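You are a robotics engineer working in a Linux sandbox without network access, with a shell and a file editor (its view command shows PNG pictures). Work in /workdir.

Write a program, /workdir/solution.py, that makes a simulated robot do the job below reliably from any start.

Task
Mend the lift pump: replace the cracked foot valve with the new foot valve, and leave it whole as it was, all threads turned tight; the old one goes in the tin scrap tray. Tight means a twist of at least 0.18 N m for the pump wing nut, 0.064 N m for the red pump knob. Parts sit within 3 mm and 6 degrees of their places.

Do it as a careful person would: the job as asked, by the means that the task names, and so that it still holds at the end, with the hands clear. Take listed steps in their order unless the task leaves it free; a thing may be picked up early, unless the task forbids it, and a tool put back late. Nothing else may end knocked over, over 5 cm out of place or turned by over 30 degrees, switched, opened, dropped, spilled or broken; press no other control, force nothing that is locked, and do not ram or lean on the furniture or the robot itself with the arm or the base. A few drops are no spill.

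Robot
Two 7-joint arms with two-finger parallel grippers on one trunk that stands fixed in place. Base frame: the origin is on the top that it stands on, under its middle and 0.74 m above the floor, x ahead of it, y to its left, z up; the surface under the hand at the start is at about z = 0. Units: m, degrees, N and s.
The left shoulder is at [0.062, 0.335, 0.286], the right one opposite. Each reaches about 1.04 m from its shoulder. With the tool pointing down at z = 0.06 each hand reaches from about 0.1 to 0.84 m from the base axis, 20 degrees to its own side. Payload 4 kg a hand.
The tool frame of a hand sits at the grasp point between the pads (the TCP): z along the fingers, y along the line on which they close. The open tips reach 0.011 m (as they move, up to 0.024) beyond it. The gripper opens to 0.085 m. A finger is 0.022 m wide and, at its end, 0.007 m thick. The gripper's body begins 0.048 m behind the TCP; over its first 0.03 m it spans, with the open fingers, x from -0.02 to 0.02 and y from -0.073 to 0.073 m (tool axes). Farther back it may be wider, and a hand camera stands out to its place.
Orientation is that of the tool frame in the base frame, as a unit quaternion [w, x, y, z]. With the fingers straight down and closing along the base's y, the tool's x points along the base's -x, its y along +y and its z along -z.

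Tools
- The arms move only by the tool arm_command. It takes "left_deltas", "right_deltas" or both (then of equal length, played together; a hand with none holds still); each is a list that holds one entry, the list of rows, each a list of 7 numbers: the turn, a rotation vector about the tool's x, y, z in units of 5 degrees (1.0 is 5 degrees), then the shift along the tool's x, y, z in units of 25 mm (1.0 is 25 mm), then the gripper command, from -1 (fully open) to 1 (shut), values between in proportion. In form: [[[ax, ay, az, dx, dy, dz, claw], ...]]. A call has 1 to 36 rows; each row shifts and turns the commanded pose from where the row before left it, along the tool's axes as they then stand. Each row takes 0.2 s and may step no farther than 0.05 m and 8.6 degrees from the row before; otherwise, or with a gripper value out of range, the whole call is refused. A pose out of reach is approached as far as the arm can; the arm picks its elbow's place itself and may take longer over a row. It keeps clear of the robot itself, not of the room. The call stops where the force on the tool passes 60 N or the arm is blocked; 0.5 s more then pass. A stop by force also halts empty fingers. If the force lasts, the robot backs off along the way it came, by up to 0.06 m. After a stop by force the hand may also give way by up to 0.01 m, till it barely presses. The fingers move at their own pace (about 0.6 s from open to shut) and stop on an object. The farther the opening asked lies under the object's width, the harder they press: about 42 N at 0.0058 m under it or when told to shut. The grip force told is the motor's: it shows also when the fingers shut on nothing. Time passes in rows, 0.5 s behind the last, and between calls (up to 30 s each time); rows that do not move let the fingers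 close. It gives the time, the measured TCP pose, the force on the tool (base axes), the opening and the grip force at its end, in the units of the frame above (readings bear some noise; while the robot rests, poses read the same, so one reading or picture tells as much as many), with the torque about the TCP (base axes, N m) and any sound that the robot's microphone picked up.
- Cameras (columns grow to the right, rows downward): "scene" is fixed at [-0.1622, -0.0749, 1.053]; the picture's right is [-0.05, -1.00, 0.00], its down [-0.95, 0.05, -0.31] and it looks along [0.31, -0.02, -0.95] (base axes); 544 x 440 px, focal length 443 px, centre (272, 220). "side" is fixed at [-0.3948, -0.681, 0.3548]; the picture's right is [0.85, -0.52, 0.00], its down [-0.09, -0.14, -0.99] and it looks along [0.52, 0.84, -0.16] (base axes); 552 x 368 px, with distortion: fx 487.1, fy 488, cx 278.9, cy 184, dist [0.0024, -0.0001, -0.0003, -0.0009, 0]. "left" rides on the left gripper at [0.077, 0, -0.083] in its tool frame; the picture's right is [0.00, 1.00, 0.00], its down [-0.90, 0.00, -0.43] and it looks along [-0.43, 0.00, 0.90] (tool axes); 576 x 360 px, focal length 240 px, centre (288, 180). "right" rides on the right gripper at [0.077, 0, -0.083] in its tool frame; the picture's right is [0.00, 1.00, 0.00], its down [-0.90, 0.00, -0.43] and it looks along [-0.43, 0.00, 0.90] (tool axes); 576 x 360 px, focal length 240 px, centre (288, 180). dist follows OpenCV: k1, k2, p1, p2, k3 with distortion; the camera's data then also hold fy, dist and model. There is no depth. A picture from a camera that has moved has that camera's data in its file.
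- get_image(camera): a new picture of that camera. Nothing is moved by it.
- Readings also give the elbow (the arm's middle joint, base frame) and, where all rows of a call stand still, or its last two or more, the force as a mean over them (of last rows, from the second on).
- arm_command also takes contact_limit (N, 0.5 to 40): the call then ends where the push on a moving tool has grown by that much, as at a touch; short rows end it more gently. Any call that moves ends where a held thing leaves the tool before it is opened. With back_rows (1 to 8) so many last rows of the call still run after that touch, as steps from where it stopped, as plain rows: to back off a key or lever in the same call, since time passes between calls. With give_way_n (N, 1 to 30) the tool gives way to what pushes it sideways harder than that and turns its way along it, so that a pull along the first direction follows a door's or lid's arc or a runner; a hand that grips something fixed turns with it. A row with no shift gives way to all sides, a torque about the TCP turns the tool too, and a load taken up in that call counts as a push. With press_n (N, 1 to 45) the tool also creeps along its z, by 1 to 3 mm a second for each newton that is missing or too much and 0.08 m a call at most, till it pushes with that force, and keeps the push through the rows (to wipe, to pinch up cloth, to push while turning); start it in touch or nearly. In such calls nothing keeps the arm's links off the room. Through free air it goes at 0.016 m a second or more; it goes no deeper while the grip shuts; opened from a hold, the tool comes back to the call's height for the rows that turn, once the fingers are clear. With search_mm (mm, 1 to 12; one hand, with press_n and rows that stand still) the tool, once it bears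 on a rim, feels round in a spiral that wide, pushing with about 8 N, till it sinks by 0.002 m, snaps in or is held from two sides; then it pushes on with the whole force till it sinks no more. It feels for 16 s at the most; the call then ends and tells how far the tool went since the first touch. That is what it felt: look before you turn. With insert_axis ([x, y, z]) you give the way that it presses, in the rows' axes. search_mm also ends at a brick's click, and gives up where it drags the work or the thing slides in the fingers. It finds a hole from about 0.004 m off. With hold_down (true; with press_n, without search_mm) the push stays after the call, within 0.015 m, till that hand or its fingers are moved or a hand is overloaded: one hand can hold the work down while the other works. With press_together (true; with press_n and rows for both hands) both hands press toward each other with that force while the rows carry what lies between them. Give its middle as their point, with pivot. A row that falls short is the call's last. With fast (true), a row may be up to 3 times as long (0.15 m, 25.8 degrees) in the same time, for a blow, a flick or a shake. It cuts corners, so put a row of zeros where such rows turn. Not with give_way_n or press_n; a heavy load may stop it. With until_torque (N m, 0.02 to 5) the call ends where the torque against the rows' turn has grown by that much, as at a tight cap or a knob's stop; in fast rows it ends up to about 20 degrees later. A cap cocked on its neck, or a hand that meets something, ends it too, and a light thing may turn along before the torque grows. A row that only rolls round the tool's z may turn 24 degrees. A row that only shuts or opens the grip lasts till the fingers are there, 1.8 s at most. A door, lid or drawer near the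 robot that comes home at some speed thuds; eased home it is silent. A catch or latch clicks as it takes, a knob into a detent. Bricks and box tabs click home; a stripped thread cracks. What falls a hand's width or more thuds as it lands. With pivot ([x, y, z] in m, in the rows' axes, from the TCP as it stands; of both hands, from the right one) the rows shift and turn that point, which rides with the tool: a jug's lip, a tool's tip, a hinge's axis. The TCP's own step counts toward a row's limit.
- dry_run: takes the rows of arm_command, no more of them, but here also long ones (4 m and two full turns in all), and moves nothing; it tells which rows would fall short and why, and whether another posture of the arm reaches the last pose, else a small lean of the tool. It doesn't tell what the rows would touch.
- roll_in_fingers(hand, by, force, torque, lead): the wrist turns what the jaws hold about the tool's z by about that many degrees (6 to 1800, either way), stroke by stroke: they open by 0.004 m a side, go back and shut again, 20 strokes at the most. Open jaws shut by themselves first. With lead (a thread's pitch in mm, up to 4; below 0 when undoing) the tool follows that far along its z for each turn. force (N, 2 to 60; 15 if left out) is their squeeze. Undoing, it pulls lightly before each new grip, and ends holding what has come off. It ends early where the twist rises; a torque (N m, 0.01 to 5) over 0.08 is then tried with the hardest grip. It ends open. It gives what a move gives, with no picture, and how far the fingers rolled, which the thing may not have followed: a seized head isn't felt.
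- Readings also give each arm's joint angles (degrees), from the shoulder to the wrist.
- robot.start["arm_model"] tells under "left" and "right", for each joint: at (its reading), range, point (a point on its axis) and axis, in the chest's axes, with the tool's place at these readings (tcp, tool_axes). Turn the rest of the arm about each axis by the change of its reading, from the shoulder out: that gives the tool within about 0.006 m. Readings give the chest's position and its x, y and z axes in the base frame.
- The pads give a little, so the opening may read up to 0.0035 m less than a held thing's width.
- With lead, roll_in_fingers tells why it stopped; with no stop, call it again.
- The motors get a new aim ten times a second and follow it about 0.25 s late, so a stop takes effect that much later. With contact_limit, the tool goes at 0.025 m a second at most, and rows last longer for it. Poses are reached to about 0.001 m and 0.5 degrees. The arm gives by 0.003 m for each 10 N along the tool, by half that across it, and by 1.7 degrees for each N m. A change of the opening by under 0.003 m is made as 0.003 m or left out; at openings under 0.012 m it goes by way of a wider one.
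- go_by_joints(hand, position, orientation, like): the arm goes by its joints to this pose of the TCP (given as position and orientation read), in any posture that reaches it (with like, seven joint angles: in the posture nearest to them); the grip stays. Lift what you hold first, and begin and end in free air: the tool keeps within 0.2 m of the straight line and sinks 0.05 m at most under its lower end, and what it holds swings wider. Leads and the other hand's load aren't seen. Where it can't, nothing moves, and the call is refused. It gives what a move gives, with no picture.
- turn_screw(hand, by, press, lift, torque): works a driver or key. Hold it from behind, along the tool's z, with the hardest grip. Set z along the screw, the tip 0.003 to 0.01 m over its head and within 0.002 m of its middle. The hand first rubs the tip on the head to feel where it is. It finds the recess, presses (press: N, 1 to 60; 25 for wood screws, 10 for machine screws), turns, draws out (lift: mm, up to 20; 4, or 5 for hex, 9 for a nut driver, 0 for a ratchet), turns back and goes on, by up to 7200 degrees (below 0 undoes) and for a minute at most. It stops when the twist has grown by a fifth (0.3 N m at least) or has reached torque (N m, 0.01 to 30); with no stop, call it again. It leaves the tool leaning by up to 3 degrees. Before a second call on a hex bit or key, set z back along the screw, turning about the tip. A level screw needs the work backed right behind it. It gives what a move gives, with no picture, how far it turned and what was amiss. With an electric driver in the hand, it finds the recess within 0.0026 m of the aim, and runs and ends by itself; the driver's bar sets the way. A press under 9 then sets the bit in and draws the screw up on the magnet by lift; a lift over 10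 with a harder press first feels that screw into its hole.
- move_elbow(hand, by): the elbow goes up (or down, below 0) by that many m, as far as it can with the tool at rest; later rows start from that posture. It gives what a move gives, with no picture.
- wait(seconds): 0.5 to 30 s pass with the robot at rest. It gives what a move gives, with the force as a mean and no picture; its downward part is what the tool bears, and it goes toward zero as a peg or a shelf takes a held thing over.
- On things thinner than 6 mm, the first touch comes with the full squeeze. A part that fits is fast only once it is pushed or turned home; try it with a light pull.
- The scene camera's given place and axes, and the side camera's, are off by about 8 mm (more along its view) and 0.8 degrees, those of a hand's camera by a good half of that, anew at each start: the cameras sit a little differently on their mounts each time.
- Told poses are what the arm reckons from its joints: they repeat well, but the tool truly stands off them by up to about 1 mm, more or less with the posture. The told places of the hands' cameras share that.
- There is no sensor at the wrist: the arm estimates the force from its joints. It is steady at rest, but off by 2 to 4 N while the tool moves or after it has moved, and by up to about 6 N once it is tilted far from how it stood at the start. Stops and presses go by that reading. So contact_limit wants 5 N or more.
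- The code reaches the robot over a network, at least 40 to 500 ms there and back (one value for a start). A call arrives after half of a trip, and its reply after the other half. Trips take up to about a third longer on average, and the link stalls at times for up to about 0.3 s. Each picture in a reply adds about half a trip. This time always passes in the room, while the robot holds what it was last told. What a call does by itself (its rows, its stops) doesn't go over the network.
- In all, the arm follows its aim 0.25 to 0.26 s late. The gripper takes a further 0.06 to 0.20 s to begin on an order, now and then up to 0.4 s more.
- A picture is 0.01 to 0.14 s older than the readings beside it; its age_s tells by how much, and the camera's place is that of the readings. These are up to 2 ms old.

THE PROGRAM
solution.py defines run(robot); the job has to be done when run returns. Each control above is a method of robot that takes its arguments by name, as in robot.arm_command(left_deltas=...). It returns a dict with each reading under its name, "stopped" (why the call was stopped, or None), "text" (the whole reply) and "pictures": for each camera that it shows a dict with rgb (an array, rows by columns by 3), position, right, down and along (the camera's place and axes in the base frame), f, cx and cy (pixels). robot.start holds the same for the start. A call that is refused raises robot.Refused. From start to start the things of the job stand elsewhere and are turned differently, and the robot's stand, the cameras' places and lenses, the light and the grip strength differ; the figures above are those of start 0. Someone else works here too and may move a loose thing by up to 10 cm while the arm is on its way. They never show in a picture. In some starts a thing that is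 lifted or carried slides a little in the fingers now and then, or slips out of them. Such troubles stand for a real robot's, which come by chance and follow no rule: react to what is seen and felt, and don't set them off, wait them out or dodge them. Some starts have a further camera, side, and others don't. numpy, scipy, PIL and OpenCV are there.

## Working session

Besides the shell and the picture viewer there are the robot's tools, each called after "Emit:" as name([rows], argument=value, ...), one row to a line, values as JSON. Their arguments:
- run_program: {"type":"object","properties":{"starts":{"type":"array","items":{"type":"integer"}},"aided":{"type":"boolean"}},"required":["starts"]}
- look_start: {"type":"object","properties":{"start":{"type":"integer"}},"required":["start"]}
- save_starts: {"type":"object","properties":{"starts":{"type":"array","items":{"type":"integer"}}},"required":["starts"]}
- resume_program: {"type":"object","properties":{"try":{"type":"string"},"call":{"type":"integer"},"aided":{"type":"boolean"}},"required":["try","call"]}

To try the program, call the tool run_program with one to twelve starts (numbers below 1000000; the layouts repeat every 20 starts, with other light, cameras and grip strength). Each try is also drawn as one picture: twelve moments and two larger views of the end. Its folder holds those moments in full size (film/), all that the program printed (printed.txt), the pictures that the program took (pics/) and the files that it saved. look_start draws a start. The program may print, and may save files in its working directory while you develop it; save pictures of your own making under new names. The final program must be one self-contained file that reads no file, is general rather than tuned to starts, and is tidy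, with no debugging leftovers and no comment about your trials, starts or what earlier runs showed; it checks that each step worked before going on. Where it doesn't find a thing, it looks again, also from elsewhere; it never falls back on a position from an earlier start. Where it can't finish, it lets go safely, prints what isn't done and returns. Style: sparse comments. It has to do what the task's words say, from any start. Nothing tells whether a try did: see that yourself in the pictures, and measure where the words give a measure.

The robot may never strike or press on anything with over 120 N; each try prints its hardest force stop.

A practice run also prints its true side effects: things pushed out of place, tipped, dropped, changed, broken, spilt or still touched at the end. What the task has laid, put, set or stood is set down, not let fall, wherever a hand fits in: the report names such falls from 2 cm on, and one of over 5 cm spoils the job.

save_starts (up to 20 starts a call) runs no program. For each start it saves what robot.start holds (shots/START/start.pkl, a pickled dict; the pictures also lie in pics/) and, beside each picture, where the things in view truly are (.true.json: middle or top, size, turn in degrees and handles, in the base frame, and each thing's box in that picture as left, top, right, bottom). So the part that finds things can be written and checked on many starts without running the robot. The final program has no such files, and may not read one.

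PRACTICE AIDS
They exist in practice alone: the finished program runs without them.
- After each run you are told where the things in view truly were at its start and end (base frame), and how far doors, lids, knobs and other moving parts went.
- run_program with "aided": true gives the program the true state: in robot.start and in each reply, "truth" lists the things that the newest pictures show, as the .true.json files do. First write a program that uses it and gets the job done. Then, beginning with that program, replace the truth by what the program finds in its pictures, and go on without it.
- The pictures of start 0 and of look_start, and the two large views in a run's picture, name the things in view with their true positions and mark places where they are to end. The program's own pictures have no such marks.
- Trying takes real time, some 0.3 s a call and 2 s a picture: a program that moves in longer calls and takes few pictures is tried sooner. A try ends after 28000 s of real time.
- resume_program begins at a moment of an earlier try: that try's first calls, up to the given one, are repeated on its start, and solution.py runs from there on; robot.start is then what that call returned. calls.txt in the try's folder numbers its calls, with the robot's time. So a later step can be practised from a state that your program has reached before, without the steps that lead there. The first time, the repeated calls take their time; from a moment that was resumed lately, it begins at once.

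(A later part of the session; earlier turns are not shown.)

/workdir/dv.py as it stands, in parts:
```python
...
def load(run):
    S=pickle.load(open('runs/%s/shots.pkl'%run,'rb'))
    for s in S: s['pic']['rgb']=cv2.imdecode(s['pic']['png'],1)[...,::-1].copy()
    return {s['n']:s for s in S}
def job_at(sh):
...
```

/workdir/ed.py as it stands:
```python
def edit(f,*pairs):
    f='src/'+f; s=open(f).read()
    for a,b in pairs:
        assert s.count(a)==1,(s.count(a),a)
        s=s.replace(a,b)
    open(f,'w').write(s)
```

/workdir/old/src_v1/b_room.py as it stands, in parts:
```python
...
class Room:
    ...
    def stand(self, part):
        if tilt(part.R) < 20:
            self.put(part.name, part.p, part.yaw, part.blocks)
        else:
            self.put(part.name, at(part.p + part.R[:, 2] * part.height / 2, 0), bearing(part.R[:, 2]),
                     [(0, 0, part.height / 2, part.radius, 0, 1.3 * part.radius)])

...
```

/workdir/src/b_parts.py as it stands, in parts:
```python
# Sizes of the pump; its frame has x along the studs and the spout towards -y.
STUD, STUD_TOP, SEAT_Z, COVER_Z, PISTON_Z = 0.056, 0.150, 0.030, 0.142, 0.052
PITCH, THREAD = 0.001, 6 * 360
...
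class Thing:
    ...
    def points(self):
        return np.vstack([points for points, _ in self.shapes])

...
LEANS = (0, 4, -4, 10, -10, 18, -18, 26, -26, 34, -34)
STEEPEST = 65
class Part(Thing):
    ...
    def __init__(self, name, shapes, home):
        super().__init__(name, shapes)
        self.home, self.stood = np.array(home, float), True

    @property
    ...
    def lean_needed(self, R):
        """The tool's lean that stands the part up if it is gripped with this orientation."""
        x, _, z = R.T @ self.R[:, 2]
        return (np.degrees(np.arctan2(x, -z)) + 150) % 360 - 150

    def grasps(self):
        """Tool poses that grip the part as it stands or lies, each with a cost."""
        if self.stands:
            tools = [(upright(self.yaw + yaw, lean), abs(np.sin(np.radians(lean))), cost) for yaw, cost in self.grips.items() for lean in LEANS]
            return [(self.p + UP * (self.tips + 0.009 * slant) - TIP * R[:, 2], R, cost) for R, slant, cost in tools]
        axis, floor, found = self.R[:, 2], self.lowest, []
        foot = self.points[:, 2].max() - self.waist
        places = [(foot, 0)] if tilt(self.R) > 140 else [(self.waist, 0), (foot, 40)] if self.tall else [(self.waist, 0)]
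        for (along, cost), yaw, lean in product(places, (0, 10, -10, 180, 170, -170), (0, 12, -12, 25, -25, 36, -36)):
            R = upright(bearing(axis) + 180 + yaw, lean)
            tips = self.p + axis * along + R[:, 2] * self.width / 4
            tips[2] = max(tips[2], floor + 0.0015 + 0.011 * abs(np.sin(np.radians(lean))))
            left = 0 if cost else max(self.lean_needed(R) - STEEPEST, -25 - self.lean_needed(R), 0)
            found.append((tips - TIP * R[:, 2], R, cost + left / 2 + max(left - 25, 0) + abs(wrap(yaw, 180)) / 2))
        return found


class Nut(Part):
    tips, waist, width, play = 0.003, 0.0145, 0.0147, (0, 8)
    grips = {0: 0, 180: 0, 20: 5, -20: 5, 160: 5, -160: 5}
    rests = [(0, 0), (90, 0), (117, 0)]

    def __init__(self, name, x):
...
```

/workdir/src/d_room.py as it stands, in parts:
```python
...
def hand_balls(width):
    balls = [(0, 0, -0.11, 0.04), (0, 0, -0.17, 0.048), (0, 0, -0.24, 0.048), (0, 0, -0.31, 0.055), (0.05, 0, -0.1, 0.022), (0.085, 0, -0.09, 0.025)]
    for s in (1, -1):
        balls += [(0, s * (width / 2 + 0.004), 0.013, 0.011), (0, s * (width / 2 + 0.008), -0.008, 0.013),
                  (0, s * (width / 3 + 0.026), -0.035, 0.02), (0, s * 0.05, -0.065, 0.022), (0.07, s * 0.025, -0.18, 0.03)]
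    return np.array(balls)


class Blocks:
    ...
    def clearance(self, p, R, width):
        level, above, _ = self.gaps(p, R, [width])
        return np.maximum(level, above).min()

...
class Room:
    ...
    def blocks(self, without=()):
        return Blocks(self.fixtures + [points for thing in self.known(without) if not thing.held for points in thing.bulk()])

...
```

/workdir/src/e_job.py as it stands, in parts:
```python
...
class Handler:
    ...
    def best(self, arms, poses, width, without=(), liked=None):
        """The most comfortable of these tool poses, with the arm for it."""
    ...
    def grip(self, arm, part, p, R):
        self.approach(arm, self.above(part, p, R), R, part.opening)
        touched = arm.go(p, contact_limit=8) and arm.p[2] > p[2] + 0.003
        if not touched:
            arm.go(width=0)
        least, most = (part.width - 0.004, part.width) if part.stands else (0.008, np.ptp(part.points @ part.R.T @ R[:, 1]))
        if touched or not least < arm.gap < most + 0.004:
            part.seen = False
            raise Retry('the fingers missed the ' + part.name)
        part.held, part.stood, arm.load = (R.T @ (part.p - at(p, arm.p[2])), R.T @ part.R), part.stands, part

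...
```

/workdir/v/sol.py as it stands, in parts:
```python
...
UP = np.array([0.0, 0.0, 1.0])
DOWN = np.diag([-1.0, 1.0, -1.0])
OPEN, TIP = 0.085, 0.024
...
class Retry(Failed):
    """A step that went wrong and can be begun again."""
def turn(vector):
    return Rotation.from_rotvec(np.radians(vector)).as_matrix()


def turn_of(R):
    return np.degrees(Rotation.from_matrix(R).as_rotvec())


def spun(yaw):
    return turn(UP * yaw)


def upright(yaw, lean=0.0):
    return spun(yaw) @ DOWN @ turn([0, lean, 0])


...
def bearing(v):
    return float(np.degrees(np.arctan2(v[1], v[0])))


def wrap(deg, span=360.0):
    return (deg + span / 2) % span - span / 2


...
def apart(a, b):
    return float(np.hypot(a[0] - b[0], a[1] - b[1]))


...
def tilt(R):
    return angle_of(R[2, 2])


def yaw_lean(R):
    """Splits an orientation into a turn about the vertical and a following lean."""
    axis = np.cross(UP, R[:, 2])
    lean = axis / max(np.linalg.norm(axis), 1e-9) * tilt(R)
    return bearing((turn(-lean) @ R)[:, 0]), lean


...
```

View /workdir/v/a.png

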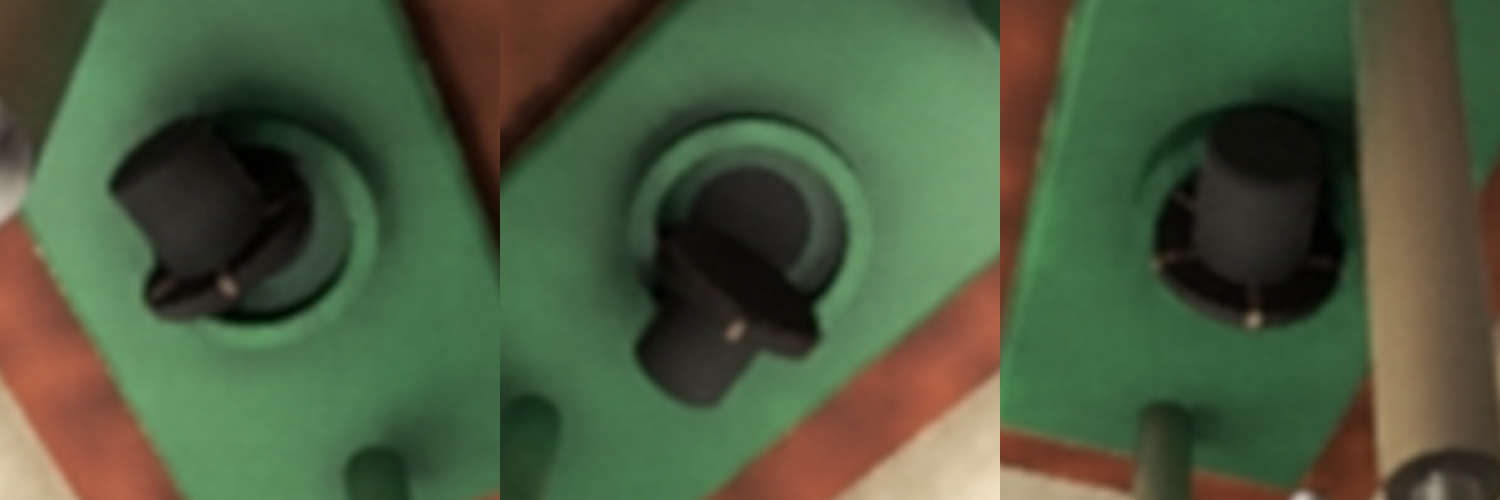

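```bash
cd /workdir && cat build.py; sed -n 120,170p src/z_dev.py; cat hook_tray.py; cat mock.py | head -150
```

```text
"""build.py [final | dev [hookfile] | resume RUN STEP [hookfile]]"""
import sys, pickle, base64
a=sys.argv[1:] or ['final']
src=''.join(open('src/%s.py'%n).read() for n in('a_base','b_parts','c_eyes','d_room','e_job'))
if a[0]!='final':
    for line,call in(("            push, way = -ahead @ arm.force, ahead @ (arm.p - start)\n","            self.felt(nut, push, way, wing)\n"),("            push = heading(nut.yaw + by - 90) @ arm.force\n","            log('   spin %.0f push %.1f' % (by - seat, push))\n")):
        assert line in src; src=src.replace(line,line+call)
    src+=open('src/z_dev.py').read()
    rest=a[1:]
    if a[0]=='resume':
        k=int(a[2]); n,blob=pickle.load(open('runs/%s/snaps.pkl'%a[1],'rb'))[k]; rest=a[3:]
        st={s+key:v for s in('left','right') for key,v in(('_orientation',[1,0,0,0]),('_position',[0,0,0]),('_wrist_force',[0,0,0]),('_finger_gap',0),('_joint angles',[0]*7),('_elbow',[0,0,0]))}; st['stopped']=None
        src+='\nSNAP = %r\n'%((k,n,base64.b64encode(blob),st),); print('resume at call',n)
    for f in rest: src+='\n'+open(f).read()
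open('solution.py','w').write(src); compile(src,'solution.py','exec')
def tray(self, *a):
    r = _tray(self, *a)
    log('     tray %.2f' % r[0], r[1] and np.round(r[1][0] * 1000))
    return r


def attempt(self, step, *args):
    SPY.k += 1
    if SNAP and SPY.k < SNAP[0]:
        return
    log('== step', SPY.k, step.__name__, *[a.name for a in args])
    SPY.snaps[SPY.k] = SPY.n, state(self)
    return _attempt(self, step, *args)


Eyes.best, Eyes.tray, Job.attempt = best, tray, attempt
SHOOT = False


def felt(self, nut, push, way, wing):
    arm, stud, W = self.worker, self.home(nut), spun(wing)
    F, T = np.array(arm.force), np.array(SPY.reply[arm.side + '_ft_torque'])
    tips, yaw = (arm.p + TIP * arm.R[:, 2] - stud) @ W * 1000, ''
    if SHOOT:
        SPY.tag = 'felt'
        self.eyes.look(arm)
        o = [o for o in SPY.truth if 'wing nut' in o['name'] and apart(o['centre'], stud) < 0.01]
        yaw = o and 'true %.0f (pump %.0f)' % (wrap(o[0]['yaw'] - wing, 180), wrap(o[0]['yaw'] - self.stand.yaw, 180))
    log('   felt push %.1f way %.1f lag %s F%s twist %.2f tips %s' % (push, way * 1000, np.round((arm.p - arm.aim) @ W * 1000, 1), np.round(F @ W, 1), (T + np.cross(arm.p - stud, F))[2], np.round(tips, 1)), yaw)


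Job.felt = felt


def run(robot):
    global SPY
    SPY = Spy(robot)
    SPY.k = -1
    if SNAP:
        SPY.n, SPY.start = SNAP[1], SNAP[3]
    SPY.job = job = Job(SPY)
    if SNAP:
        restore(job, base64.b64decode(SNAP[2]))
    try:
        job.run()
    except Exception:
        log(traceback.format_exc())
        print(traceback.format_exc()[-600:])
    finally:
        pickle.dump(SPY.shots, open('shots.pkl', 'wb'))
        pickle.dump(SPY.snaps, open('snaps.pkl', 'wb'))
_scrap = Job.scrap
def scrap(self):
    _scrap(self)
    raise SystemError('practice cut')
Job.scrap = scrap
import sys, json, pickle, numpy as np, io, contextlib, time, traceback, types, cv2
from scipy.spatial.transform import Rotation as Rot
S=types.ModuleType('S'); exec(compile(''.join(open('src/%s.py'%n).read() for n in('a_base','b_parts','c_eyes','d_room','e_job')),'v/sol.py','exec'),S.__dict__)
open('v/sol.py','w').write(''.join(open('src/%s.py'%n).read() for n in('a_base','b_parts','c_eyes','d_room','e_job')))
def layout(s):
    T={}
    for cam in ('scene','side','left','right'):
        for o in json.load(open('shots/%d/pics/000_%s.true.json'%(s,cam)))['things']:
            T.setdefault(o['name'],o); o.setdefault('centre',o.get('top'))
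    return T
COL=[(50,105,70),(125,45,40),(170,125,45),(22,22,22),(130,123,108),(70,68,64),(215,210,190)]
class Refused(Exception): pass
class Mock:
    Refused=Refused
    def __init__(s,n,trouble=''):
        s.start=pickle.load(open('shots/%d/start.pkl'%(n%20),'rb')); L=layout(n%20); s.t=0; s.notes=[]; s.pics=s.calls=0; s.rng=np.random.default_rng(n); s.trouble=trouble; s.ev=[]
        s.A={k:dict(p=np.array(s.start[k+'_position']),R=S.DOWN.copy(),w=.085,gap=.085,hold=None,F=np.zeros(3)) for k in('left','right')}
        s.stand,s.tray,s.leaf=S.Stand(),S.Tray(),S.Leaflet()
        for t,nm in((s.stand,'pump cover'),(s.tray,'tin scrap tray'),(s.leaf,'leaflet')): t.pose=S.at(L[nm]['centre'],0),S.spun(L[nm]['yaw'])
        s.O=[t.at_home(s.stand) for t in(S.Nut('n1',.056),S.Nut('n2',-.056),S.Plunger(),S.Barrel(),S.Valve('old',S.BLACK),S.Valve('new',S.BRASS))]
        s.O[5].p=S.at(L['new foot valve']['centre'],0); s.mount={k:s.rng.normal(0,1,6)*[.003,.003,.008,.3,.3,.3] for k in('scene','left','right')}
        s.grips=0; s.drop=s.rng.integers(1,13) if 'd' in trouble else 0; s.move=s.rng.integers(5,12) if 'm' in trouble else -1; s.fuse=None
        s.start.update(s.rep())
    def note(s,t):
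        if not any(n.split(' t')[0]==t for n in s.notes): s.notes.append(t+' t%.0f'%s.t)
    def rep(s,why=None):
        r=dict(stopped=why,time_s=s.t,text=''); s.calls+=1
        for k,a in s.A.items():
            x,y,z,w=Rot.from_matrix(a['R']).as_quat(); sg=1 if k=='right' else -1
            j7=S.wrap(180+sg*(S.yaw_lean(a['R']@S.DOWN)[0]-S.bearing(a['p']-np.array([.062,-.335*sg,0]))))
            r.update({k+'_position':list(a['p']),k+'_orientation':[w,x,y,z],k+'_wrist_force':list(a['F']),k+'_finger_gap':a['gap'],k+'_joint angles':[0]*6+[j7],k+'_elbow':[0,0,1]})
        return r
    def reach(s,k):
        a=s.A[k]; d=np.linalg.norm(a['p']-.3095*a['R'][:,2]-np.array([.062,.335 if k=='left' else -.335,.286]))
        if not .243<d<.73: s.note('reach %s'%k)
    def hit(s,k):
        a=s.A[k]; tip=a['p']+a['R'][:,2]*.024
        for t in [s.stand,s.tray,s.leaf,*s.O,None]:
            if t is not None and (t is a['hold'] or (isinstance(t,S.Part) and S.apart(t.p+t.R[:,2]*t.waist,tip)<.035) or (t is s.stand and S.apart(t.p,tip)<.1) or (t is s.O[2] and S.apart(t.p,tip)<.1)): continue
            B=S.Blocks(t.bulk() if t else S.BODY); lv,ab,_=B.gaps(a['p'],a['R'],[a['gap']],a['hold'])
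            if np.maximum(lv,ab).min()<-.006 and not(t is s.tray and a['hold'] is s.O[4]): s.note('hit %s %s'%(k[0],t.name if t else 'body'))
    def go_by_joints(s,hand,position,orientation,like):
        w,x,y,z=orientation; a=s.A[hand]; a.update(p=np.array(position),R=Rot.from_quat([x,y,z,w]).as_matrix()); s.t+=3.5; s.reach(hand); s.hit(hand)
        if a['hold']: a['hold'].pose=a['hold'].pose_in(a['p'],a['R'])
        return s.rep()
    def wait(s,seconds): s.t+=seconds; return s.rep()
    def dry_run(s,**k): s.calls+=1; return {}
    def get_image(s,camera):
        s.pics+=1; pic=dict(s.start['pictures'][camera])
        if camera!='scene':
            a=s.A[camera]; al=np.array([-.43,0,.903]); pic.update(position=a['p']+a['R']@[.077,0,-.083],right=a['R'][:,1],down=a['R']@np.cross(al,[0,1,0]),along=a['R']@al)
        v=S.View.__new__(S.View); v.focal=np.array([pic['f']]*2); v.middle=np.array([pic['cx'],pic['cy']]); v.mount=s.mount[camera]
        v.told=np.array(pic['position'],float),np.array([pic[k] for k in('right','down','along')],float).T
        h,w=pic['rgb'].shape[:2]; im=np.empty((h*2,w*2,3),np.uint8); im[:]=(175,165,140); tb=s.tray.bulk(); eye,ax=v.frame()
        sh=[(s.leaf.p+s.leaf.patch(-210,210,-165,165)@s.leaf.R.T,6)]+s.leaf.placed()[:-1]+sorted([(tb[4],4)]+[(q,5) for q in tb[:4]]+[x for t in[s.stand,*s.O] for x in t.placed()],key=lambda x:x[0][:,2].max())
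        if camera!='scene': sh+=[(a['p']+q@a['R'].T,3) for q in S.fingers(a['gap'])]
        for q,c in sh:
            if ((q-eye)@ax[:,2]).max()>.01: cv2.fillConvexPoly(im,cv2.convexHull(np.round(np.clip(v.project(q)*2-.5,-3e4,3e4)*8).astype(np.int32)),COL[c],cv2.LINE_8,3)
        pic['rgb']=s.last=cv2.resize(im,(w,h),interpolation=cv2.INTER_AREA); return dict(pictures={camera:pic})
    def floor(s,o):
        if o.name[0]=='n' and o.name!='new':
            for x in(.056,-.056):
                d=S.apart(o.p,s.stand.p+x*s.stand.R[:,0])
                if d<.008 and o.p[2]>.14: return .148 if d<.0012 else .15
        if S.apart(o.p,s.stand.p)<.008: return (.052 if o.name=='plunger' else .03) if S.apart(o.p,s.stand.p)<.002 else (.12 if o.name=='plunger' else .034)
        q=np.abs((o.p-s.stand.p)@s.stand.R); 
        if q[0]<.1 and q[1]<.06: return .03 if q[0]<.07 and q[1]<.035 else .018
        return .004 if S.apart(o.p,s.tray.p)<.04 else 0
    def rest(s,o,R=None):
        if R is None: R=S.spun(o.yaw) if S.tilt(o.R)<40 else S.spun(S.bearing(o.R[:,2])+90)@S.turn([{'n1':117,'n2':117,'old':112,'new':112}.get(o.name,90),0,0])@S.spun(72 if o.name=='barrel' else 0)
        o.R=R; o.p=S.at(o.p,s.floor(o)-(o.points@R[2]).min()); o.held=None
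    def free(s,o,r):
        for _ in range(200):
            p=o.p+r*S.heading(s.rng.uniform(0,360))*s.rng.uniform(.5,1); r*=1.01
            if S.Blocks(S.BODY+[q for t in[s.stand,s.tray,s.leaf,*s.O] if t is not o for q in t.bulk()]).beside(p[None]).min()>(.13 if o.name in('plunger','barrel') else .06 if o is s.tray else .03) and p[0]>.03: return p
        return o.p
    def arm_command(s,left_deltas=None,right_deltas=None,**o):
        k='left' if left_deltas else 'right'; rows=(left_deltas or right_deltas)[0]; a=s.A[k]; s.t+=.7
        assert 1<=len(rows)<=36
        if 'search_mm' in o:
            h=a['hold']; tg=min([s.stand.p+x*s.stand.R[:,0] for x in(0,.056,-.056)],key=lambda p:S.apart(p,h.p)); s.t+=5; s.ev.append('search')
            if S.apart(tg,h.p)>.0045: return s.rep()
            p=h.p; h.p=S.at(tg,p[2]); h.p[2]=max(s.floor(h),p[2]-.04); a['p']=a['p']+h.p-p; return s.rep('stopped in row 2: it sank and bears again')
        for i,r in enumerate(rows):
            rv=np.array(r[:3])*5; d=np.array(r[3:6])*.025
            assert np.linalg.norm(d)<=.05 and abs(r[6])<=1 and np.linalg.norm(rv)<=8.6,r
            s.t+=max(.2,np.linalg.norm(d)/.025 if 'contact_limit' in o else 0); R0=a['R']; t0=a['p']+R0[:,2]*.024
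            a['p']=a.pop('cmd',a['p'])+a['R']@d; a['R']=a['R']@S.turn(rv); a['w']=(1-r[6])*.085/2; s.reach(k); s.hit(k); tip=a['p']+a['R'][:,2]*.024; a['F']=np.zeros(3)
            if a['hold'] and a['w']>a['gap']:
                h=a['hold']; a['hold']=None; z=h.p[2]+(h.points@h.R[2]).min()
                if getattr(h,'undone',None) is None: s.rest(h)
                h.held=None
                if z-h.p[2]>.006: s.note('fell %s'%h.name)
                if h.name=='plunger' and h.p[2]>.04: h.slide(.09)
                s.fuse=None
            if not a['hold']:
                for h in s.O:
                    wd=h.width if h.stands else .038 if h.name in('n1','n2') else h.width
                    if a['w']<wd<a['gap'] and (np.linalg.norm(h.p+S.UP*h.tips-tip)<.008 if h.stands else min(np.linalg.norm(h.p+h.R[:,2]*z-tip) for z in(h.waist,h.points[:,2].max()-h.waist))<.008+h.width/4):
                        if getattr(h,'undone',None) is None: h.p=h.p+a['R'][:,1]*((tip-h.p-h.R[:,2]*(h.tips if h.stands else h.waist))@a['R'][:,1])
                        h.held=a['R'].T@(h.p-a['p']),a['R'].T@h.R; a['hold']=h; a['gap']=wd; s.t+=.5; s.grips+=1; s.fuse=s.rng.integers(4,14) if s.grips==s.drop else None; break
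                else: a['gap']=a['w']
                if s.move==s.grips and not a['hold'] and a['p'][2]>.12:
                    c=[h for h in(s.tray,*s.O) if h.p[2]<.002 and not(h is s.tray and s.O[4].p[2]<.01)] or [s.leaf]; h=c[s.rng.integers(len(c))]; h.p=S.at(s.free(h,.1),0); h.R=S.spun(s.rng.uniform(-30,30))@h.R; s.move=-1; s.ev.append("moved "+h.name+str(np.round((h.p-s.stand.p)@s.stand.R,2)))
                for h in s.O[:2]:
                    if h.undone is not None and a['w']<.002 and .015<S.apart(tip,h.p)<.029 and tip[2]<h.p[2]+.02:
                        da=S.wrap(S.bearing(tip-h.p)-S.bearing(t0-h.p)); gap=(np.sign(da)*(h.yaw-S.bearing(tip-h.p))+20)%180-20
                        if gap<33 and abs(da)>.5 and 'v' in s.trouble and h.undone<100: print('wing moved',h.name,round(h.undone),'da %.1f gap %.1f'%(da,gap))
                        if gap<33 and abs(da)>.5: h.R=S.spun(np.sign(da)*(33-gap))@h.R; h.undone+=np.sign(da)*(33-gap); h.p=S.at(h.p,.142+max(h.undone,0)/360e3)
                        if gap<34 and h.undone<12: a['F']=S.heading(S.bearing(tip-h.p)+90)*(12-h.undone)*.7
            h=a['hold']
            if h:
                p,R=h.pose_in(a['p'],a['R']); why=None
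                if h.name=='plunger' and S.tilt(R)<30: h.slide(max(.049,.142-p[2]) if S.apart(p,s.stand.p)<.01 else .049)
                if h.name in('n1','n2'):
                    da=S.wrap(S.yaw_lean(R)[0]-h.yaw)
                    if h.undone is not None:
                        h.undone+=da
                        if h.undone>2160: h.undone=None
                        else: a['cmd']=a['p']; a['p']=a['p']+S.UP*(h.p[2]-p[2]); p[2]=h.p[2]
                    elif da<-1 and .14<p[2]<.1487 and abs(S.apart(p,s.stand.p)-.056)<.002: h.undone=2160+da
                h.pose=p,R; low=p[2]+(h.points@R[2]).min(); f=s.floor(h)
                if low<f-1e-4 and 'contact_limit' in o:
                    a['p']=a['p']+S.UP*(f-low); h.p=p+S.UP*(f-low); return s.rep("stopped in row %d: on the row's line"%(i+1))
                if low<f-.004: s.note('rammed %s'%h.name)
                if low>f+.015 and getattr(h,'undone',None) is None:
                    if 's' in s.trouble and s.rng.random()<.02:
                        T=S.turn([0,s.rng.normal(0,3),0]); c=np.array([0,0,.017]); h.held=c+T@(h.held[0]-c)+[s.rng.normal(0,.002),0,s.rng.uniform(0,.003)],T@h.held[1]; s.ev.append('slid')
                    if s.fuse is not None:
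                        s.fuse-=1
                        if s.fuse<0:
                            s.fuse=None; a['hold']=None; a['gap']=0; h.p=s.free(h,.06); w=h.ways(); w=w[s.rng.integers(len(w))]; h.shapes=w.shapes; s.rest(h,S.spun(s.rng.uniform(0,360))@w.R); s.ev.append('drop %s %d'%(h.name,S.tilt(h.R)))
                            return s.rep('stopped in row %d: the held thing left the tool'%(i+1))
        return s.rep()
    def verdict(s):
        bad=[o.name for o in s.O[:4]+[s.O[5]] if np.linalg.norm(o.p-o.at_home(s.stand).p)>.003 and not(o.name in('n1','n2') and abs(S.apart(o.p,s.stand.p)-.056)<.003)]
        bad+=[o.name+' loose' for o in s.O[:2] if o.undone is None or o.undone>-8]+(['old'] if S.apart(s.O[4].p,s.tray.p)>.035 else [])
        return 'OK' if not bad else str(bad)
def one(a):
    n,tr,verbose=a; cv2.setNumThreads(1); m=Mock(n,tr); out=io.StringIO(); t=time.time()
    try:
        with contextlib.redirect_stdout(sys.stdout if verbose else out): S.run(m)
    except Exception as e: out.write(''.join(traceback.format_exc().splitlines(True)[-7:]))
    if verbose: cv2.imwrite('v/a.png',m.last[...,::-1])
    print(n,m.verdict(),'t%.0f'%m.t,'p%d c%d g%d'%(m.pics,m.calls,m.grips),'%.0fs'%(time.time()-t),m.notes[:4] or '',[e for e in m.ev if e not in('slid','search')] or '',out.getvalue()[-1500:].replace('The pump is mended.\n','').replace('Trying again: ','').replace('\n',' | ')[:520].split('Not done')[0],flush=True)
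if __name__=='__main__':
    from multiprocessing import Pool
    ns=list(eval(sys.argv[1])); tr=sys.argv[2] if len(sys.argv)>2 else ''
    with Pool(2) as P: P.map(one,[(n,tr,len(ns)==1) for n in ns],1)
```

```bash
cd /workdir && for r in runs/042_start*; do echo $r $(grep -a "match" $r/log.txt | tail -1); done; cat src/c_eyes.py
```

```text
runs/042_start14 139 245s match 0.91 of 1 cracked valve
runs/042_start202 117 222s match 0.96 of 1 cracked valve
runs/042_start205 116 206s match 0.90 of 1 cracked valve
runs/042_start221 141 249s match 0.95 of 1 cracked valve
runs/042_start222 117 219s match 0.81 of 1 cracked valve
runs/042_start226 116 218s match 0.92 of 1 cracked valve
runs/042_start228 122 213s match 0.52 of 1 cracked valve
runs/042_start233 116 205s match 0.80 of 1 cracked valve
runs/042_start239 272 464s match 0.79 of 1 cracked valve
runs/042_start7 116 207s match 0.84 of 1 cracked valve


HEAD = box(0.062, 0.1, 0.86, 0.93, x=-0.14)
HAND = np.vstack([box(0.04, 0.12, 0, TIP), box(0.14, 0.16, -0.2, -0.05, x=0.04)])


def ramp(x, low, high):
    return np.clip((x - low) / (high - low), 0, 1)


def fingers(gap):
    """The gripper's outline in the tool frame."""
    tip = TIP - 0.013 * (gap / OPEN) ** 2.5
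    shapes = [box(0.05, 0.15, -0.075, -0.055)]
    for s in (1, -1):
        shapes += [box(0.022, 0.008, tip - 0.038, tip, y=s * (gap / 2 + 0.004)),
                   np.vstack([box(0.016, 0.004, tip - 0.004, tip - 0.004, y=s * (gap / 2 + 0.008)), box(0.016, 0.016, tip - 0.045, tip - 0.03, y=s * (gap / 2 + 0.009))]),
                   np.vstack([box(0.039, 0.024, tip - 0.05, tip - 0.036, y=s * (gap / 2 + 0.01)), box(0.039, 0.06, -0.06, -0.06, y=s * 0.04)])]
    return shapes


class View:
    """A picture, split into how green, red, brassy and black each pixel is beside the lit table. Glare may be brass or not."""

    def __init__(self, picture, mount, cover):
        rgb = picture['rgb']
        lens = np.array([[picture['f'], 0, picture['cx']], [0, picture.get('fy', picture['f']), picture['cy']], [0, 0, 1]], float)
        if picture.get('dist') is not None:
            rgb = cv2.undistort(rgb, lens, np.array(picture['dist'], float))
        self.focal, self.middle, self.size = lens.diagonal()[:2], lens[:2, 2], np.array(rgb.shape[1::-1])
        self.told = np.array(picture['position'], float), np.array([picture[k] for k in ('right', 'down', 'along')], float).T
        self.mount, self.cover = mount, cover
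        rgb = cv2.GaussianBlur(rgb.astype(np.float32), (0, 0), 0.6)
        log, faded = np.log(rgb + 12), 1 + 0.6 * ramp(rgb[..., 1], 150, 230)
        red, yellow, self.light = (log[..., 0] - log[..., 1]) * faded, (log[..., 1] - log[..., 2]) * faded, log[..., 1]
        table = (rgb[..., 1] > 70) & (rgb.max(2) < 245) & (np.abs(red - 0.07) < 0.17) & (np.abs(yellow - 0.24) < 0.24)
        if table.any():
            red, yellow, self.light = (c - np.percentile(c[table], q) for c, q in ((red, 50), (yellow, 50), (self.light, 90)))
        strong, brassy = np.hypot(red, yellow), ramp(np.degrees(np.arctan2(yellow, red)), 28, 42)
        green = ramp(-red, 0.16, 0.36)
        black = ramp(np.clip(-2.5 * yellow, 0, 0.3) - self.light, 0.95, 1.2) * ramp(-red - yellow, -0.02, 0.08) * (1 - ramp(strong, 0.35, 0.5))
        brass = ramp(strong, 0.1, 0.4) * ramp(yellow, 0.08, 0.25) * brassy * (1 - green)
        self.colours = np.dstack([green, ramp(red, 0.12, 0.4) * (1 - brassy), brass, black]).astype(np.float32)
        white = np.clip(cv2.erode(rgb[..., 1], np.ones((3, 3))).max(), 190, 245)
        self.glare = (cv2.dilate(ramp(rgb[..., 1], white - 25, white - 8), np.ones((3, 3))) * (1 - self.colours[..., BRASS])).astype(np.float32)

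    def frame(self, mount=None):
        mount = self.mount if mount is None else mount
        eye, axes = self.told
        return eye + axes @ mount[:3], axes @ turn(mount[3:])

    def project(self, points, frame=None):
        eye, axes = frame or self.frame()
        q = (points - eye) @ axes
        return self.middle + self.focal * q[..., :2] / np.maximum(q[..., 2:], 0.005)

    def ground(self, pixel, z):
        eye, axes = self.frame()
        ray = axes @ np.append((pixel - self.middle) / self.focal, 1)
        return eye + ray * (z - eye[2]) / min(ray[2], -0.05)


class Window:
    """A piece of a view in which shapes are drawn and compared with the picture."""
    FINE = 3
    INK = [tuple(255 * row) for row in np.eye(5)[:, :4]]

    def __init__(self, view, points, margin, pixels, others, hidden):
        px = view.project(points)
        margin = 4 + margin * np.ptp(px, axis=0).max()
        self.view, self.low = view, np.clip(np.floor(px.min(0) - margin), 0, view.size - 4).astype(int)
        self.high = np.clip(np.ceil(px.max(0) + margin), self.low + 4, view.size).astype(int)
        span = self.high - self.low
        self.size = np.maximum(np.round(span * min(1, pixels / span.max())), 2).astype(int)
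        self.scale = self.size / span
        self.seen, glare = (cv2.resize(layer[self.low[1]:self.high[1], self.low[0]:self.high[0]], tuple(self.size), interpolation=cv2.INTER_AREA)
                            for layer in (view.colours, view.glare))
        self.others = []
        covered = self.draw([(points, GREEN) for points in view.cover + hidden])[..., GREEN]
        self.weight = np.dstack([1 - cv2.dilate(covered, np.ones((3, 3)))] * 4)
        self.weight[..., BRASS] *= 1 - glare
        self.others = [shape for shape in others if self.shows(shape[0])]

    def shows(self, points):
        px = self.view.project(points)
        return (px.max(0) > self.low).all() and (px.min(0) < self.high).all()

    def draw(self, shapes, mount=None):
        frame = self.view.frame(mount)
        canvas = np.zeros((*self.size[::-1] * self.FINE, 4), np.uint8)
        for points, colour in sorted(self.others + shapes, key=lambda shape: shape[0][:, 2].max()):
            px = (self.view.project(points, frame) - self.low) * self.scale * self.FINE - 0.5
            cv2.fillConvexPoly(canvas, cv2.convexHull(np.round(np.clip(px, -3e4, 3e4) * 8).astype(np.int32)), self.INK[colour], cv2.LINE_8, 3)
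        return cv2.resize(canvas, tuple(self.size), interpolation=cv2.INTER_AREA).astype(np.float32) / 255

    @staticmethod
    def channels(shapes):
        """The shapes' own colours, and the one that they show by hiding it: brass mirrors the green, black does not."""
        own = sorted({colour for _, colour in shapes} - {PLAIN})
        return own, [GREEN] * (BLACK in own)

    def miss(self, shapes, mount=None):
        return ((self.draw(shapes, mount) - self.seen) * self.weight)[..., sum(self.channels(shapes), [])]

    def match(self, shapes):
        """How much of the unexplained colour here the shapes explain: 1 at best, below 0 if they are not there."""
        bare, drawn, (own, hidden) = self.draw([]), self.draw(shapes), self.channels(shapes)
        before, after, change = ((((a - b) * self.weight) ** 2).sum((0, 1)) for a, b in ((bare, self.seen), (drawn, self.seen), (drawn, bare)))
        area = max(cv2.contourArea(cv2.convexHull((self.view.project(points) * self.scale).astype(np.float32))) for points, colour in shapes if colour != PLAIN)
        return float((before - after)[own + hidden].sum() / (max(before[own].sum(), change[own].sum() / 2, area / 4, 1) + change[hidden].sum()))


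# Ways in which a fit may move a thing: each row is a likely shift and turn.
LEVEL = np.diag([0.01, 0.01, 0, 0, 0, 20])
FREE = np.diag([0.01, 0.01, 0.01, 15, 15, 20])
MOUNT = np.array([0.005, 0.005, 0.012, 0.6, 0.6, 0.6])


class Eyes:
    def __init__(self, robot, room, arms):
        self.robot, self.room, self.arms = robot, room, arms
        self.mounts = {camera: np.zeros(6) for camera in ('scene', 'left', 'right')}

    def look(self, arm=None):
        camera = arm.side if arm else 'scene'
        cover = [arm.p + points @ arm.R.T for points in fingers(arm.gap)] if arm else [HEAD] + [a.p + HAND @ a.R.T for a in self.arms]
        return View(self.robot.get_image(camera=camera)['pictures'][camera], self.mounts[camera], cover)

    def window(self, view, thing, points, margin, pixels):
        others = [other for other in self.room.known() if not thing or other.name != thing.name]
        hidden = [points for other in others if isinstance(other, Leaflet) and not (thing and thing.held) for points in other.bulk()]
        return Window(view, points, margin, pixels, [shape for other in others for shape in other.placed()], hidden)

    def whole(self, view, thing=None):
        eye, axes = view.frame()
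        return self.window(view, thing, eye + np.array([(-2, -2, 1), (2, 2, 1)]) @ axes.T, 0, 1000)

    def match(self, thing, views):
        points = thing.p + thing.points @ thing.R.T
        return float(np.mean([self.window(view, thing, points, 0.12, 120).match(thing.placed()) for view in views]))

    def best(self, things, views):
        """The best match among these guesses, and that guess. In doubt, a thing stands."""
        return max([(self.match(thing, views) - thing.doubt * (tilt(thing.R) > 20), k, thing) for k, thing in enumerate(things)], default=(0, 0, None))[::2]

    def fit(self, thing, views, moves=LEVEL, pivot=None, calibrate=False, stages=(36, 80, 200)):
        """A copy of the thing, moved until its drawing covers what is seen. Calibrating also corrects the camera's mount."""
        moves, mount = moves[np.abs(moves).any(1)], views[0].mount
        pivot = thing.p + thing.R @ centre_of(thing.points) if pivot is None else pivot
        radius = np.linalg.norm(thing.p + thing.points @ thing.R.T - pivot, axis=1).max()
        distance, n = np.linalg.norm(pivot - views[0].told[0]), len(moves)
        sizes = np.linalg.norm(moves[:, :3], axis=1) + np.radians(np.linalg.norm(moves[:, 3:], axis=1)) * radius
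        x = np.zeros(n)
        if calibrate:
            x, sizes = np.append(x, mount / MOUNT), np.concatenate([sizes, MOUNT[:3], np.radians(MOUNT[3:]) * distance])

        def moved(x):
            shift, spin = x[:n] @ moves[:, :3], turn(x[:n] @ moves[:, 3:])
            return pivot + shift + spin @ (thing.p - pivot), spin @ thing.R

        def misses(x):
            shapes = thing.placed(moved(x))
            return np.concatenate([cv2.GaussianBlur(w.miss(shapes, x[n:] * MOUNT if calibrate else None), (0, 0), 1.2).ravel() for w in windows])

        for pixels in stages:
            p, R = moved(x)
            windows = [self.window(view, thing, p + thing.points @ R.T, 0.05 + 8 / pixels, pixels) for view in views]
            prior = windows[0].scale.min()
            steps = 0.7 * distance / (views[0].focal[0] * prior) / sizes
            for _ in range(6):
                J = np.array([(misses(x + d) - misses(x - d)) / (2 * d.sum()) for d in np.diag(steps)], float)
                dx = np.linalg.solve(J @ J.T + prior * np.eye(len(x)), -J @ misses(x) - prior * x)
                before, x = x, min([x + dx * k for k in (0, 0.5, 1, 2)], key=lambda t: (misses(t) ** 2).sum() + prior * t @ t)
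                if calibrate:
                    mount[:] = x[n:] * MOUNT
                if np.abs((x - before) / steps).max() < 0.2:
                    break
        return thing.posed(*moved(x))

    def blobs(self, view, thing, allowed):
        """The middles of the patches in the thing's colour that nothing known explains."""
        (points, colour), (eye, axes), whole = thing.shapes[0], view.frame(), self.whole(view, thing)
        spare = whole.seen[..., colour] * whole.weight[..., 0] * (1 - cv2.dilate(whole.draw([])[..., colour], np.ones((5, 5))))
        mask = cv2.morphologyEx((spare > 0.4).astype(np.uint8), cv2.MORPH_CLOSE, np.ones((3, 3)))
        _, _, stats, middles = cv2.connectedComponentsWithStats(mask)
        found = []
        for area, pixel in zip(stats[1:, cv2.CC_STAT_AREA], middles[1:] + 0.5):
            spot = view.ground(pixel, centre_of(points)[2])
            share = area / np.prod(np.sort(np.ptp(points, axis=0))[1:] * view.focal / ((spot - eye) @ axes[:, 2]))
            if 0.1 < share < 8 and self.room.holds(spot) and allowed(spot):
                found.append((abs(np.log(share)), len(found), pixel))
        return [pixel for _, _, pixel in sorted(found)[:6]]

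    def search(self, thing, views, allowed=lambda spot: True):
        """The best match for the thing, standing or lying anywhere in the first view, and a copy of it in that pose."""
        view, guesses = views[0], []
        for pixel in self.blobs(view, thing, allowed):
            for way in thing.ways():
                mark = centre_of(way.shapes[0][0])
                height, reach = (way.R @ mark)[2] - (way.points @ way.R[2]).min(), np.linalg.norm(way.points - mark, axis=1).max()
                for floor in self.room.floors(lambda z: view.ground(pixel, z + height)):
                    spot = view.ground(pixel, floor + height)
                    windows = [self.window(v, thing, spot + tube(reach, (0, 0, 0)), 0, 5 * thing.turns) for v in views]
                    turns = [spun(yaw) @ way.R for yaw in np.arange(thing.turns) * 360 / thing.turns]
                    ranked = [(sum(w.match(way.placed((spot - R @ mark, R))) for w in windows), len(guesses), k, way.posed(spot - R @ mark, R))
                              for k, R in enumerate(turns)]
                    guesses += sorted(ranked)[-2:]
        fitted = [self.fit(guess[-1], views, 2 * LEVEL, stages=(36, 80)) for guess in sorted(guesses)[-7:]]
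        return self.best([guess for guess in fitted if guess.lowest > self.room.surface(guess.mark) - 0.005], views)

    def tray(self, view, near, reach):
        """The best match for the tray's four dark walls within reach of a place, and its pose."""
        cell = 0.003
        n = int((reach + 0.08) / cell)
        grid = np.dstack([*np.mgrid[-n:n + 1, -n:n + 1] * cell, np.full((2 * n + 1,) * 2, 0.012)])
        whole = self.whole(view)
        clear = whole.weight[..., 0] * (1 - view.colours[..., :BLACK].max(2))
        light, best = np.dstack([view.light * clear, clear]), (0, None)

        def cells(length):
            return int(round(length / cell))

        for yaw in range(0, 180, 10):
            spots = at(near, 0) + grid @ spun(yaw).T
            flat = cv2.remap(light, (view.project(spots) - 0.5).astype(np.float32), None, cv2.INTER_LINEAR)
            sides = []
            for axis, half in ((0, 0.0465), (1, 0.0415)):
                total, share = cv2.blur(flat, (cells(0.08) | 1, 1)[::1 - 2 * axis]).transpose(2, 0, 1)
                line = np.where(share > 0.4, total / np.maximum(share, 0.01), np.nan)
                near_by = [np.roll(line, cells(d), axis) for d in (-0.003, 0, 0.003)]
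                wall = (np.min(near_by, 0) + np.mean(near_by, 0)) / 2
                for s in (1, -1):
                    outside, dark, inside = (np.roll(layer, s * cells(d), axis) for layer, d in ((line, half + 0.022), (wall, half), (line, half - 0.018)))
                    sides.append(np.nan_to_num(np.minimum(outside - dark, 2 * (inside - dark) + 0.15)))
            sides = np.sort(np.minimum(sides, 1), 0)
            score = (sides[0] + 2 * sides[1] + sides[2] / 2) / 3.5 * (np.hypot(grid[..., 0], grid[..., 1]) < reach) * self.room.holds(spots)
            k = np.unravel_index(np.argmax(score), score.shape)
            if score[k] > best[0]:
                best = float(score[k]), (at(spots[k], 0), spun(yaw))
        return best
```

```bash
cd /workdir && cp -r src old/src_042 && python3 - <<'EOF'
from ed import edit
edit('d_room.py',("""(0, s * 0.05, -0.065, 0.022), (0.07, s * 0.025, -0.18, 0.03)]""","""(0, s * 0.05, -0.065, 0.022),
                  (0, s * 0.017, -0.07, 0.024), (0.07, s * 0.025, -0.18, 0.03)]"""))
edit('b_parts.py',
("STUD, STUD_TOP, SEAT_Z, COVER_Z, PISTON_Z = 0.056, 0.150, 0.030, 0.142, 0.052","STUD, STUD_TOP, SEAT_Z, RIM_Z, COVER_Z, PISTON_Z = 0.056, 0.150, 0.030, 0.037, 0.142, 0.052"),
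("        self.home, self.stood = np.array(home, float), True\n","        self.home, self.stood, self.missed = np.array(home, float), True, []\n"),
("""    def grasps(self):
        \"\"\"Tool poses that grip the part as it stands or lies, each with a cost.\"\"\"
        if self.stands:
            tools = [(upright(self.yaw + yaw, lean), abs(np.sin(np.radians(lean))), cost) for yaw, cost in self.grips.items() for lean in LEANS]
            return [(self.p + UP * (self.tips + 0.009 * slant) - TIP * R[:, 2], R, cost) for R, slant, cost in tools]
        axis, floor, found = self.R[:, 2], self.lowest, []
        foot = self.points[:, 2].max() - self.waist
        places = [(foot, 0)] if tilt(self.R) > 140 else [(self.waist, 0), (foot, 40)] if self.tall else [(self.waist, 0)]
        for (along, cost), yaw, lean in product(places, (0, 10, -10, 180, 170, -170), (0, 12, -12, 25, -25, 36, -36)):
            R = upright(bearing(axis) + 180 + yaw, lean)
            tips = self.p + axis * along + R[:, 2] * self.width / 4
            tips[2] = max(tips[2], floor + 0.0015 + 0.011 * abs(np.sin(np.radians(lean))))
            left = 0 if cost else max(self.lean_needed(R) - STEEPEST, -25 - self.lean_needed(R), 0)
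            found.append((tips - TIP * R[:, 2], R, cost + left / 2 + max(left - 25, 0) + abs(wrap(yaw, 180)) / 2))
        return found
""",
"""    def grasps(self):
        \"\"\"Tool poses that grip the part as it stands or lies, each with a cost. Those like a grip that has missed cost more.\"\"\"
        return [(p, R, cost + 15 * sum(apart(p, q) < 0.02 and np.linalg.norm(turn_of(R.T @ Q)) < 20 for q, Q in self.missed))
                for p, R, cost in (self.standing_grasps() if self.stands else self.lying_grasps())]

    def standing_grasps(self):
        for (yaw, cost), lean in product(self.grips.items(), LEANS):
            R = upright(self.yaw + yaw, lean)
            yield self.p + UP * (self.tips + 0.009 * abs(np.sin(np.radians(lean)))) - TIP * R[:, 2], R, cost

    def lying_grasps(self):
        axis, foot = self.R[:, 2], self.points[:, 2].max() - self.waist
        places = [(foot, 0)] if tilt(self.R) > 140 else [(self.waist, 0), (foot, 40)] if self.tall else [(self.waist, 0)]
        skews = (0, 10, -10) if self.tall else (0, 10, -10, 22, -22, 34, -34, 45, -45)
        floor = RIM_Z if isinstance(self, Valve) and SEAT_Z - 0.005 < self.lowest < RIM_Z else self.lowest
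        for (along, cost), side, skew, lean in product(places, (180, 0), skews, (0, 12, -12, 25, -25, 36, -36)):
            R = upright(bearing(axis) + side + skew, lean)
            tips = self.p + axis * along + R[:, 2] * self.width / 4
            tips[2] = max(tips[2], floor + 0.0015 + 0.011 * abs(np.sin(np.radians(lean))))
            left = 0 if cost else max(self.lean_needed(R) - STEEPEST, -25 - self.lean_needed(R), 0)
            yield tips - TIP * R[:, 2], R, cost + left / 2 + max(left - 25, 0) + abs(skew) / 2 + max(abs(skew) - 10, 0)
"""))
edit('e_job.py',
("""            part.seen = False
            raise Retry('the fingers missed the ' + part.name)
        part.held, part.stood, arm.load =""","""            part.seen, part.missed = False, part.missed + [(p, R)]
            raise Retry('the fingers missed the ' + part.name)
        part.missed = []
        part.held, part.stood, arm.load ="""))
EOF
cat > t33.py <<'EOF'
from dv import *
S=load('042_start239')
job,v=job_at(S[134]); part=job.old; part.seen=True; part.missed=[]
def show(job,part):
    around=[t for t in job.room.things if t is part or apart(t.p,part.p)<0.01 and isinstance(t,Part)]
    try: a,p,R=job.best(job.arms,part.grasps(),part.opening,around,None)
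    except Failed as e: return None,str(e)
    yaw,lean=yaw_lean(R@DOWN)
    return (p,R),'%s skew %4.0f lean %3.0f need %4.0f tipz %.1f free %.1f'%(a.side[0],wrap(yaw-bearing(part.R[:,2]),180),tilt(R@DOWN),part.lean_needed(R),(p+TIP*R[:,2])[2]*1e3,job.room.blocks(around).clearance(p,R,part.opening)*1e3)
for k in range(7):
    g,t=show(job,part); print(t); part.missed.append(g)
part.missed=[]
for tl in (25,112):
  for d in (0,0.02,0.033):
    for a in range(0,360,30):
        R=spun(job.stand.yaw+a)@turn([0,tl,0]); c=job.stand.p+job.stand.R[:,0]*d
        p=c-R@np.array([0,0,.011]); p[2]=SEAT_Z-(part.points@R[2]).min(); part.pose=p,R
        print(tl,d,a,show(job,part)[1])
EOF
python3 t33.py
```

```text
r skew   10 lean   0 need  112 tipz 38.5 free -3.2
r skew   10 lean   0 need  112 tipz 38.5 free -3.2
r skew   10 lean   0 need  112 tipz 38.5 free -3.2
r skew   34 lean   0 need  116 tipz 38.5 free -3.2
r skew   10 lean   0 need  112 tipz 38.5 free -3.2
r skew   34 lean   0 need  116 tipz 38.5 free -3.2
r skew  -34 lean  12 need  128 tipz 40.8 free -2.2
25 0 0 r skew    0 lean   0 need   25 tipz 48.0 free -0.0
25 0 30 r skew    0 lean   0 need  -25 tipz 48.0 free 3.0
25 0 60 r skew  -10 lean   0 need  -25 tipz 48.0 free 6.0
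25 0 90 r skew   -0 lean  25 need    0 tipz 48.4 free 3.9
25 0 120 r skew   10 lean   0 need   25 tipz 48.0 free 6.0
25 0 150 r skew    0 lean   0 need   25 tipz 48.0 free 3.2
25 0 180 r skew    0 lean   0 need   25 tipz 48.0 free -0.0
25 0 210 r skew    0 lean   0 need   25 tipz 48.0 free 3.1
25 0 240 r skew  -10 lean   0 need   25 tipz 48.0 free 6.0
25 0 270 r skew    0 lean  25 need    0 tipz 48.4 free 3.9
25 0 300 r skew   10 lean   0 need  -25 tipz 48.0 free 6.0
25 0 330 r skew    0 lean   0 need  -25 tipz 48.0 free 3.0
25 0.02 0 r skew    0 lean  12 need   37 tipz 48.1 free 2.3
25 0.02 30 r skew    0 lean  12 need   37 tipz 48.1 free 7.8
25 0.02 60 r skew  -10 lean  12 need   37 tipz 48.1 free 4.9
25 0.02 90 r skew   10 lean  25 need   -0 tipz 48.4 free -2.5
25 0.02 120 r skew   10 lean  12 need   13 tipz 48.1 free 1.9
25 0.02 150 r skew    0 lean  12 need   13 tipz 48.1 free 7.2
25 0.02 180 r skew    0 lean  12 need  -13 tipz 48.1 free 2.3
25 0.02 210 r skew    0 lean  12 need   13 tipz 48.1 free 7.2
25 0.02 240 r skew  -10 lean  12 need   13 tipz 48.1 free 1.9
25 0.02 270 r skew  -10 lean  25 need    0 tipz 48.4 free -2.5
25 0.02 300 r skew   10 lean  12 need   37 tipz 48.1 free 4.9
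25 0.02 330 l skew    0 lean  12 need   37 tipz 48.1 free 7.8
25 0.033 0 r skew    0 lean  12 need   37 tipz 48.1 free 4.2
25 0.033 30 r skew    0 lean  12 need   37 tipz 48.1 free 2.6
25 0.033 60 r skew  -10 lean  25 need   50 tipz 48.4 free -0.0
25 0.033 90 r skew   22 lean  36 need  -13 tipz 48.9 free -0.8
25 0.033 120 r skew   10 lean  12 need   13 tipz 48.1 free 4.0
25 0.033 150 r skew    0 lean  12 need   13 tipz 48.1 free 7.2
25 0.033 180 r skew    0 lean  12 need  -13 tipz 48.1 free 6.6
25 0.033 210 r skew    0 lean  12 need   13 tipz 48.1 free 7.2
25 0.033 240 r skew  -10 lean  12 need   13 tipz 48.1 free 4.0
25 0.033 270 r skew  -22 lean  36 need  -13 tipz 48.9 free -0.8
25 0.033 300 r skew   10 lean  25 need   50 tipz 48.4 free -0.0
25 0.033 330 l skew    0 lean  12 need   37 tipz 48.1 free 2.6
112 0 0 r skew   34 lean   0 need  116 tipz 38.5 free 4.0
112 0 30 r skew    0 lean   0 need  112 tipz 38.5 free 4.0
112 0 60 r skew   22 lean  36 need   78 tipz 45.0 free 6.2
112 0 90 r skew   -0 lean  36 need   76 tipz 45.0 free 12.9
112 0 120 r skew  -22 lean  36 need   78 tipz 45.0 free 6.2
112 0 150 r skew    0 lean   0 need  112 tipz 38.5 free 4.0
112 0 180 r skew   34 lean   0 need  116 tipz 38.5 free 4.0
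112 0 210 r skew    0 lean   0 need  112 tipz 38.5 free 4.0
112 0 240 r skew   22 lean  36 need   78 tipz 45.0 free 6.2
112 0 270 r skew    0 lean  36 need   76 tipz 45.0 free 12.9
112 0 300 r skew  -22 lean  36 need   78 tipz 45.0 free 6.2
112 0 330 l skew    0 lean   0 need  112 tipz 38.5 free 4.0
112 0.02 0 r skew   22 lean  36 need   78 tipz 45.0 free -4.7
112 0.02 30 r skew    0 lean  36 need   76 tipz 45.0 free -3.7
112 0.02 60 r skew  -10 lean  12 need  124 tipz 40.8 free 1.7
112 0.02 90 r skew   10 lean  36 need   76 tipz 45.0 free 0.8
112 0.02 120 r skew  -10 lean  36 need   76 tipz 45.0 free 5.8
112 0.02 150 r skew    0 lean  12 need  100 tipz 40.8 free 4.1
112 0.02 180 r skew   22 lean  12 need  102 tipz 40.8 free -0.4
112 0.02 210 r skew    0 lean  12 need  100 tipz 40.8 free 4.1
112 0.02 240 r skew   10 lean  36 need   76 tipz 45.0 free 5.8
112 0.02 270 r skew  -10 lean  36 need   76 tipz 45.0 free 0.8
112 0.02 300 r skew   10 lean  12 need  124 tipz 40.8 free 1.7
112 0.02 330 l skew    0 lean  36 need   76 tipz 45.0 free -3.7
112 0.033 0 r skew   34 lean  36 need   80 tipz 45.0 free 2.1
112 0.033 30 r skew    0 lean  36 need   76 tipz 45.0 free 0.0
112 0.033 60 r skew  -22 lean  36 need   78 tipz 45.0 free -4.5
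112 0.033 90 r skew   10 lean  36 need   76 tipz 45.0 free -2.5
112 0.033 120 r skew    0 lean  36 need   76 tipz 45.0 free 1.1
112 0.033 150 r skew    0 lean  25 need   87 tipz 43.1 free 1.3
112 0.033 180 r skew   22 lean  12 need  102 tipz 40.8 free 3.3
112 0.033 210 r skew    0 lean  25 need   87 tipz 43.1 free 1.3
112 0.033 240 r skew    0 lean  36 need   76 tipz 45.0 free 1.1
112 0.033 270 r skew  -10 lean  36 need   76 tipz 45.0 free -2.5
112 0.033 300 l skew   22 lean  36 need   78 tipz 45.0 free -4.5
112 0.033 330 l skew    0 lean  36 need   76 tipz 45.0 free 0.0
```

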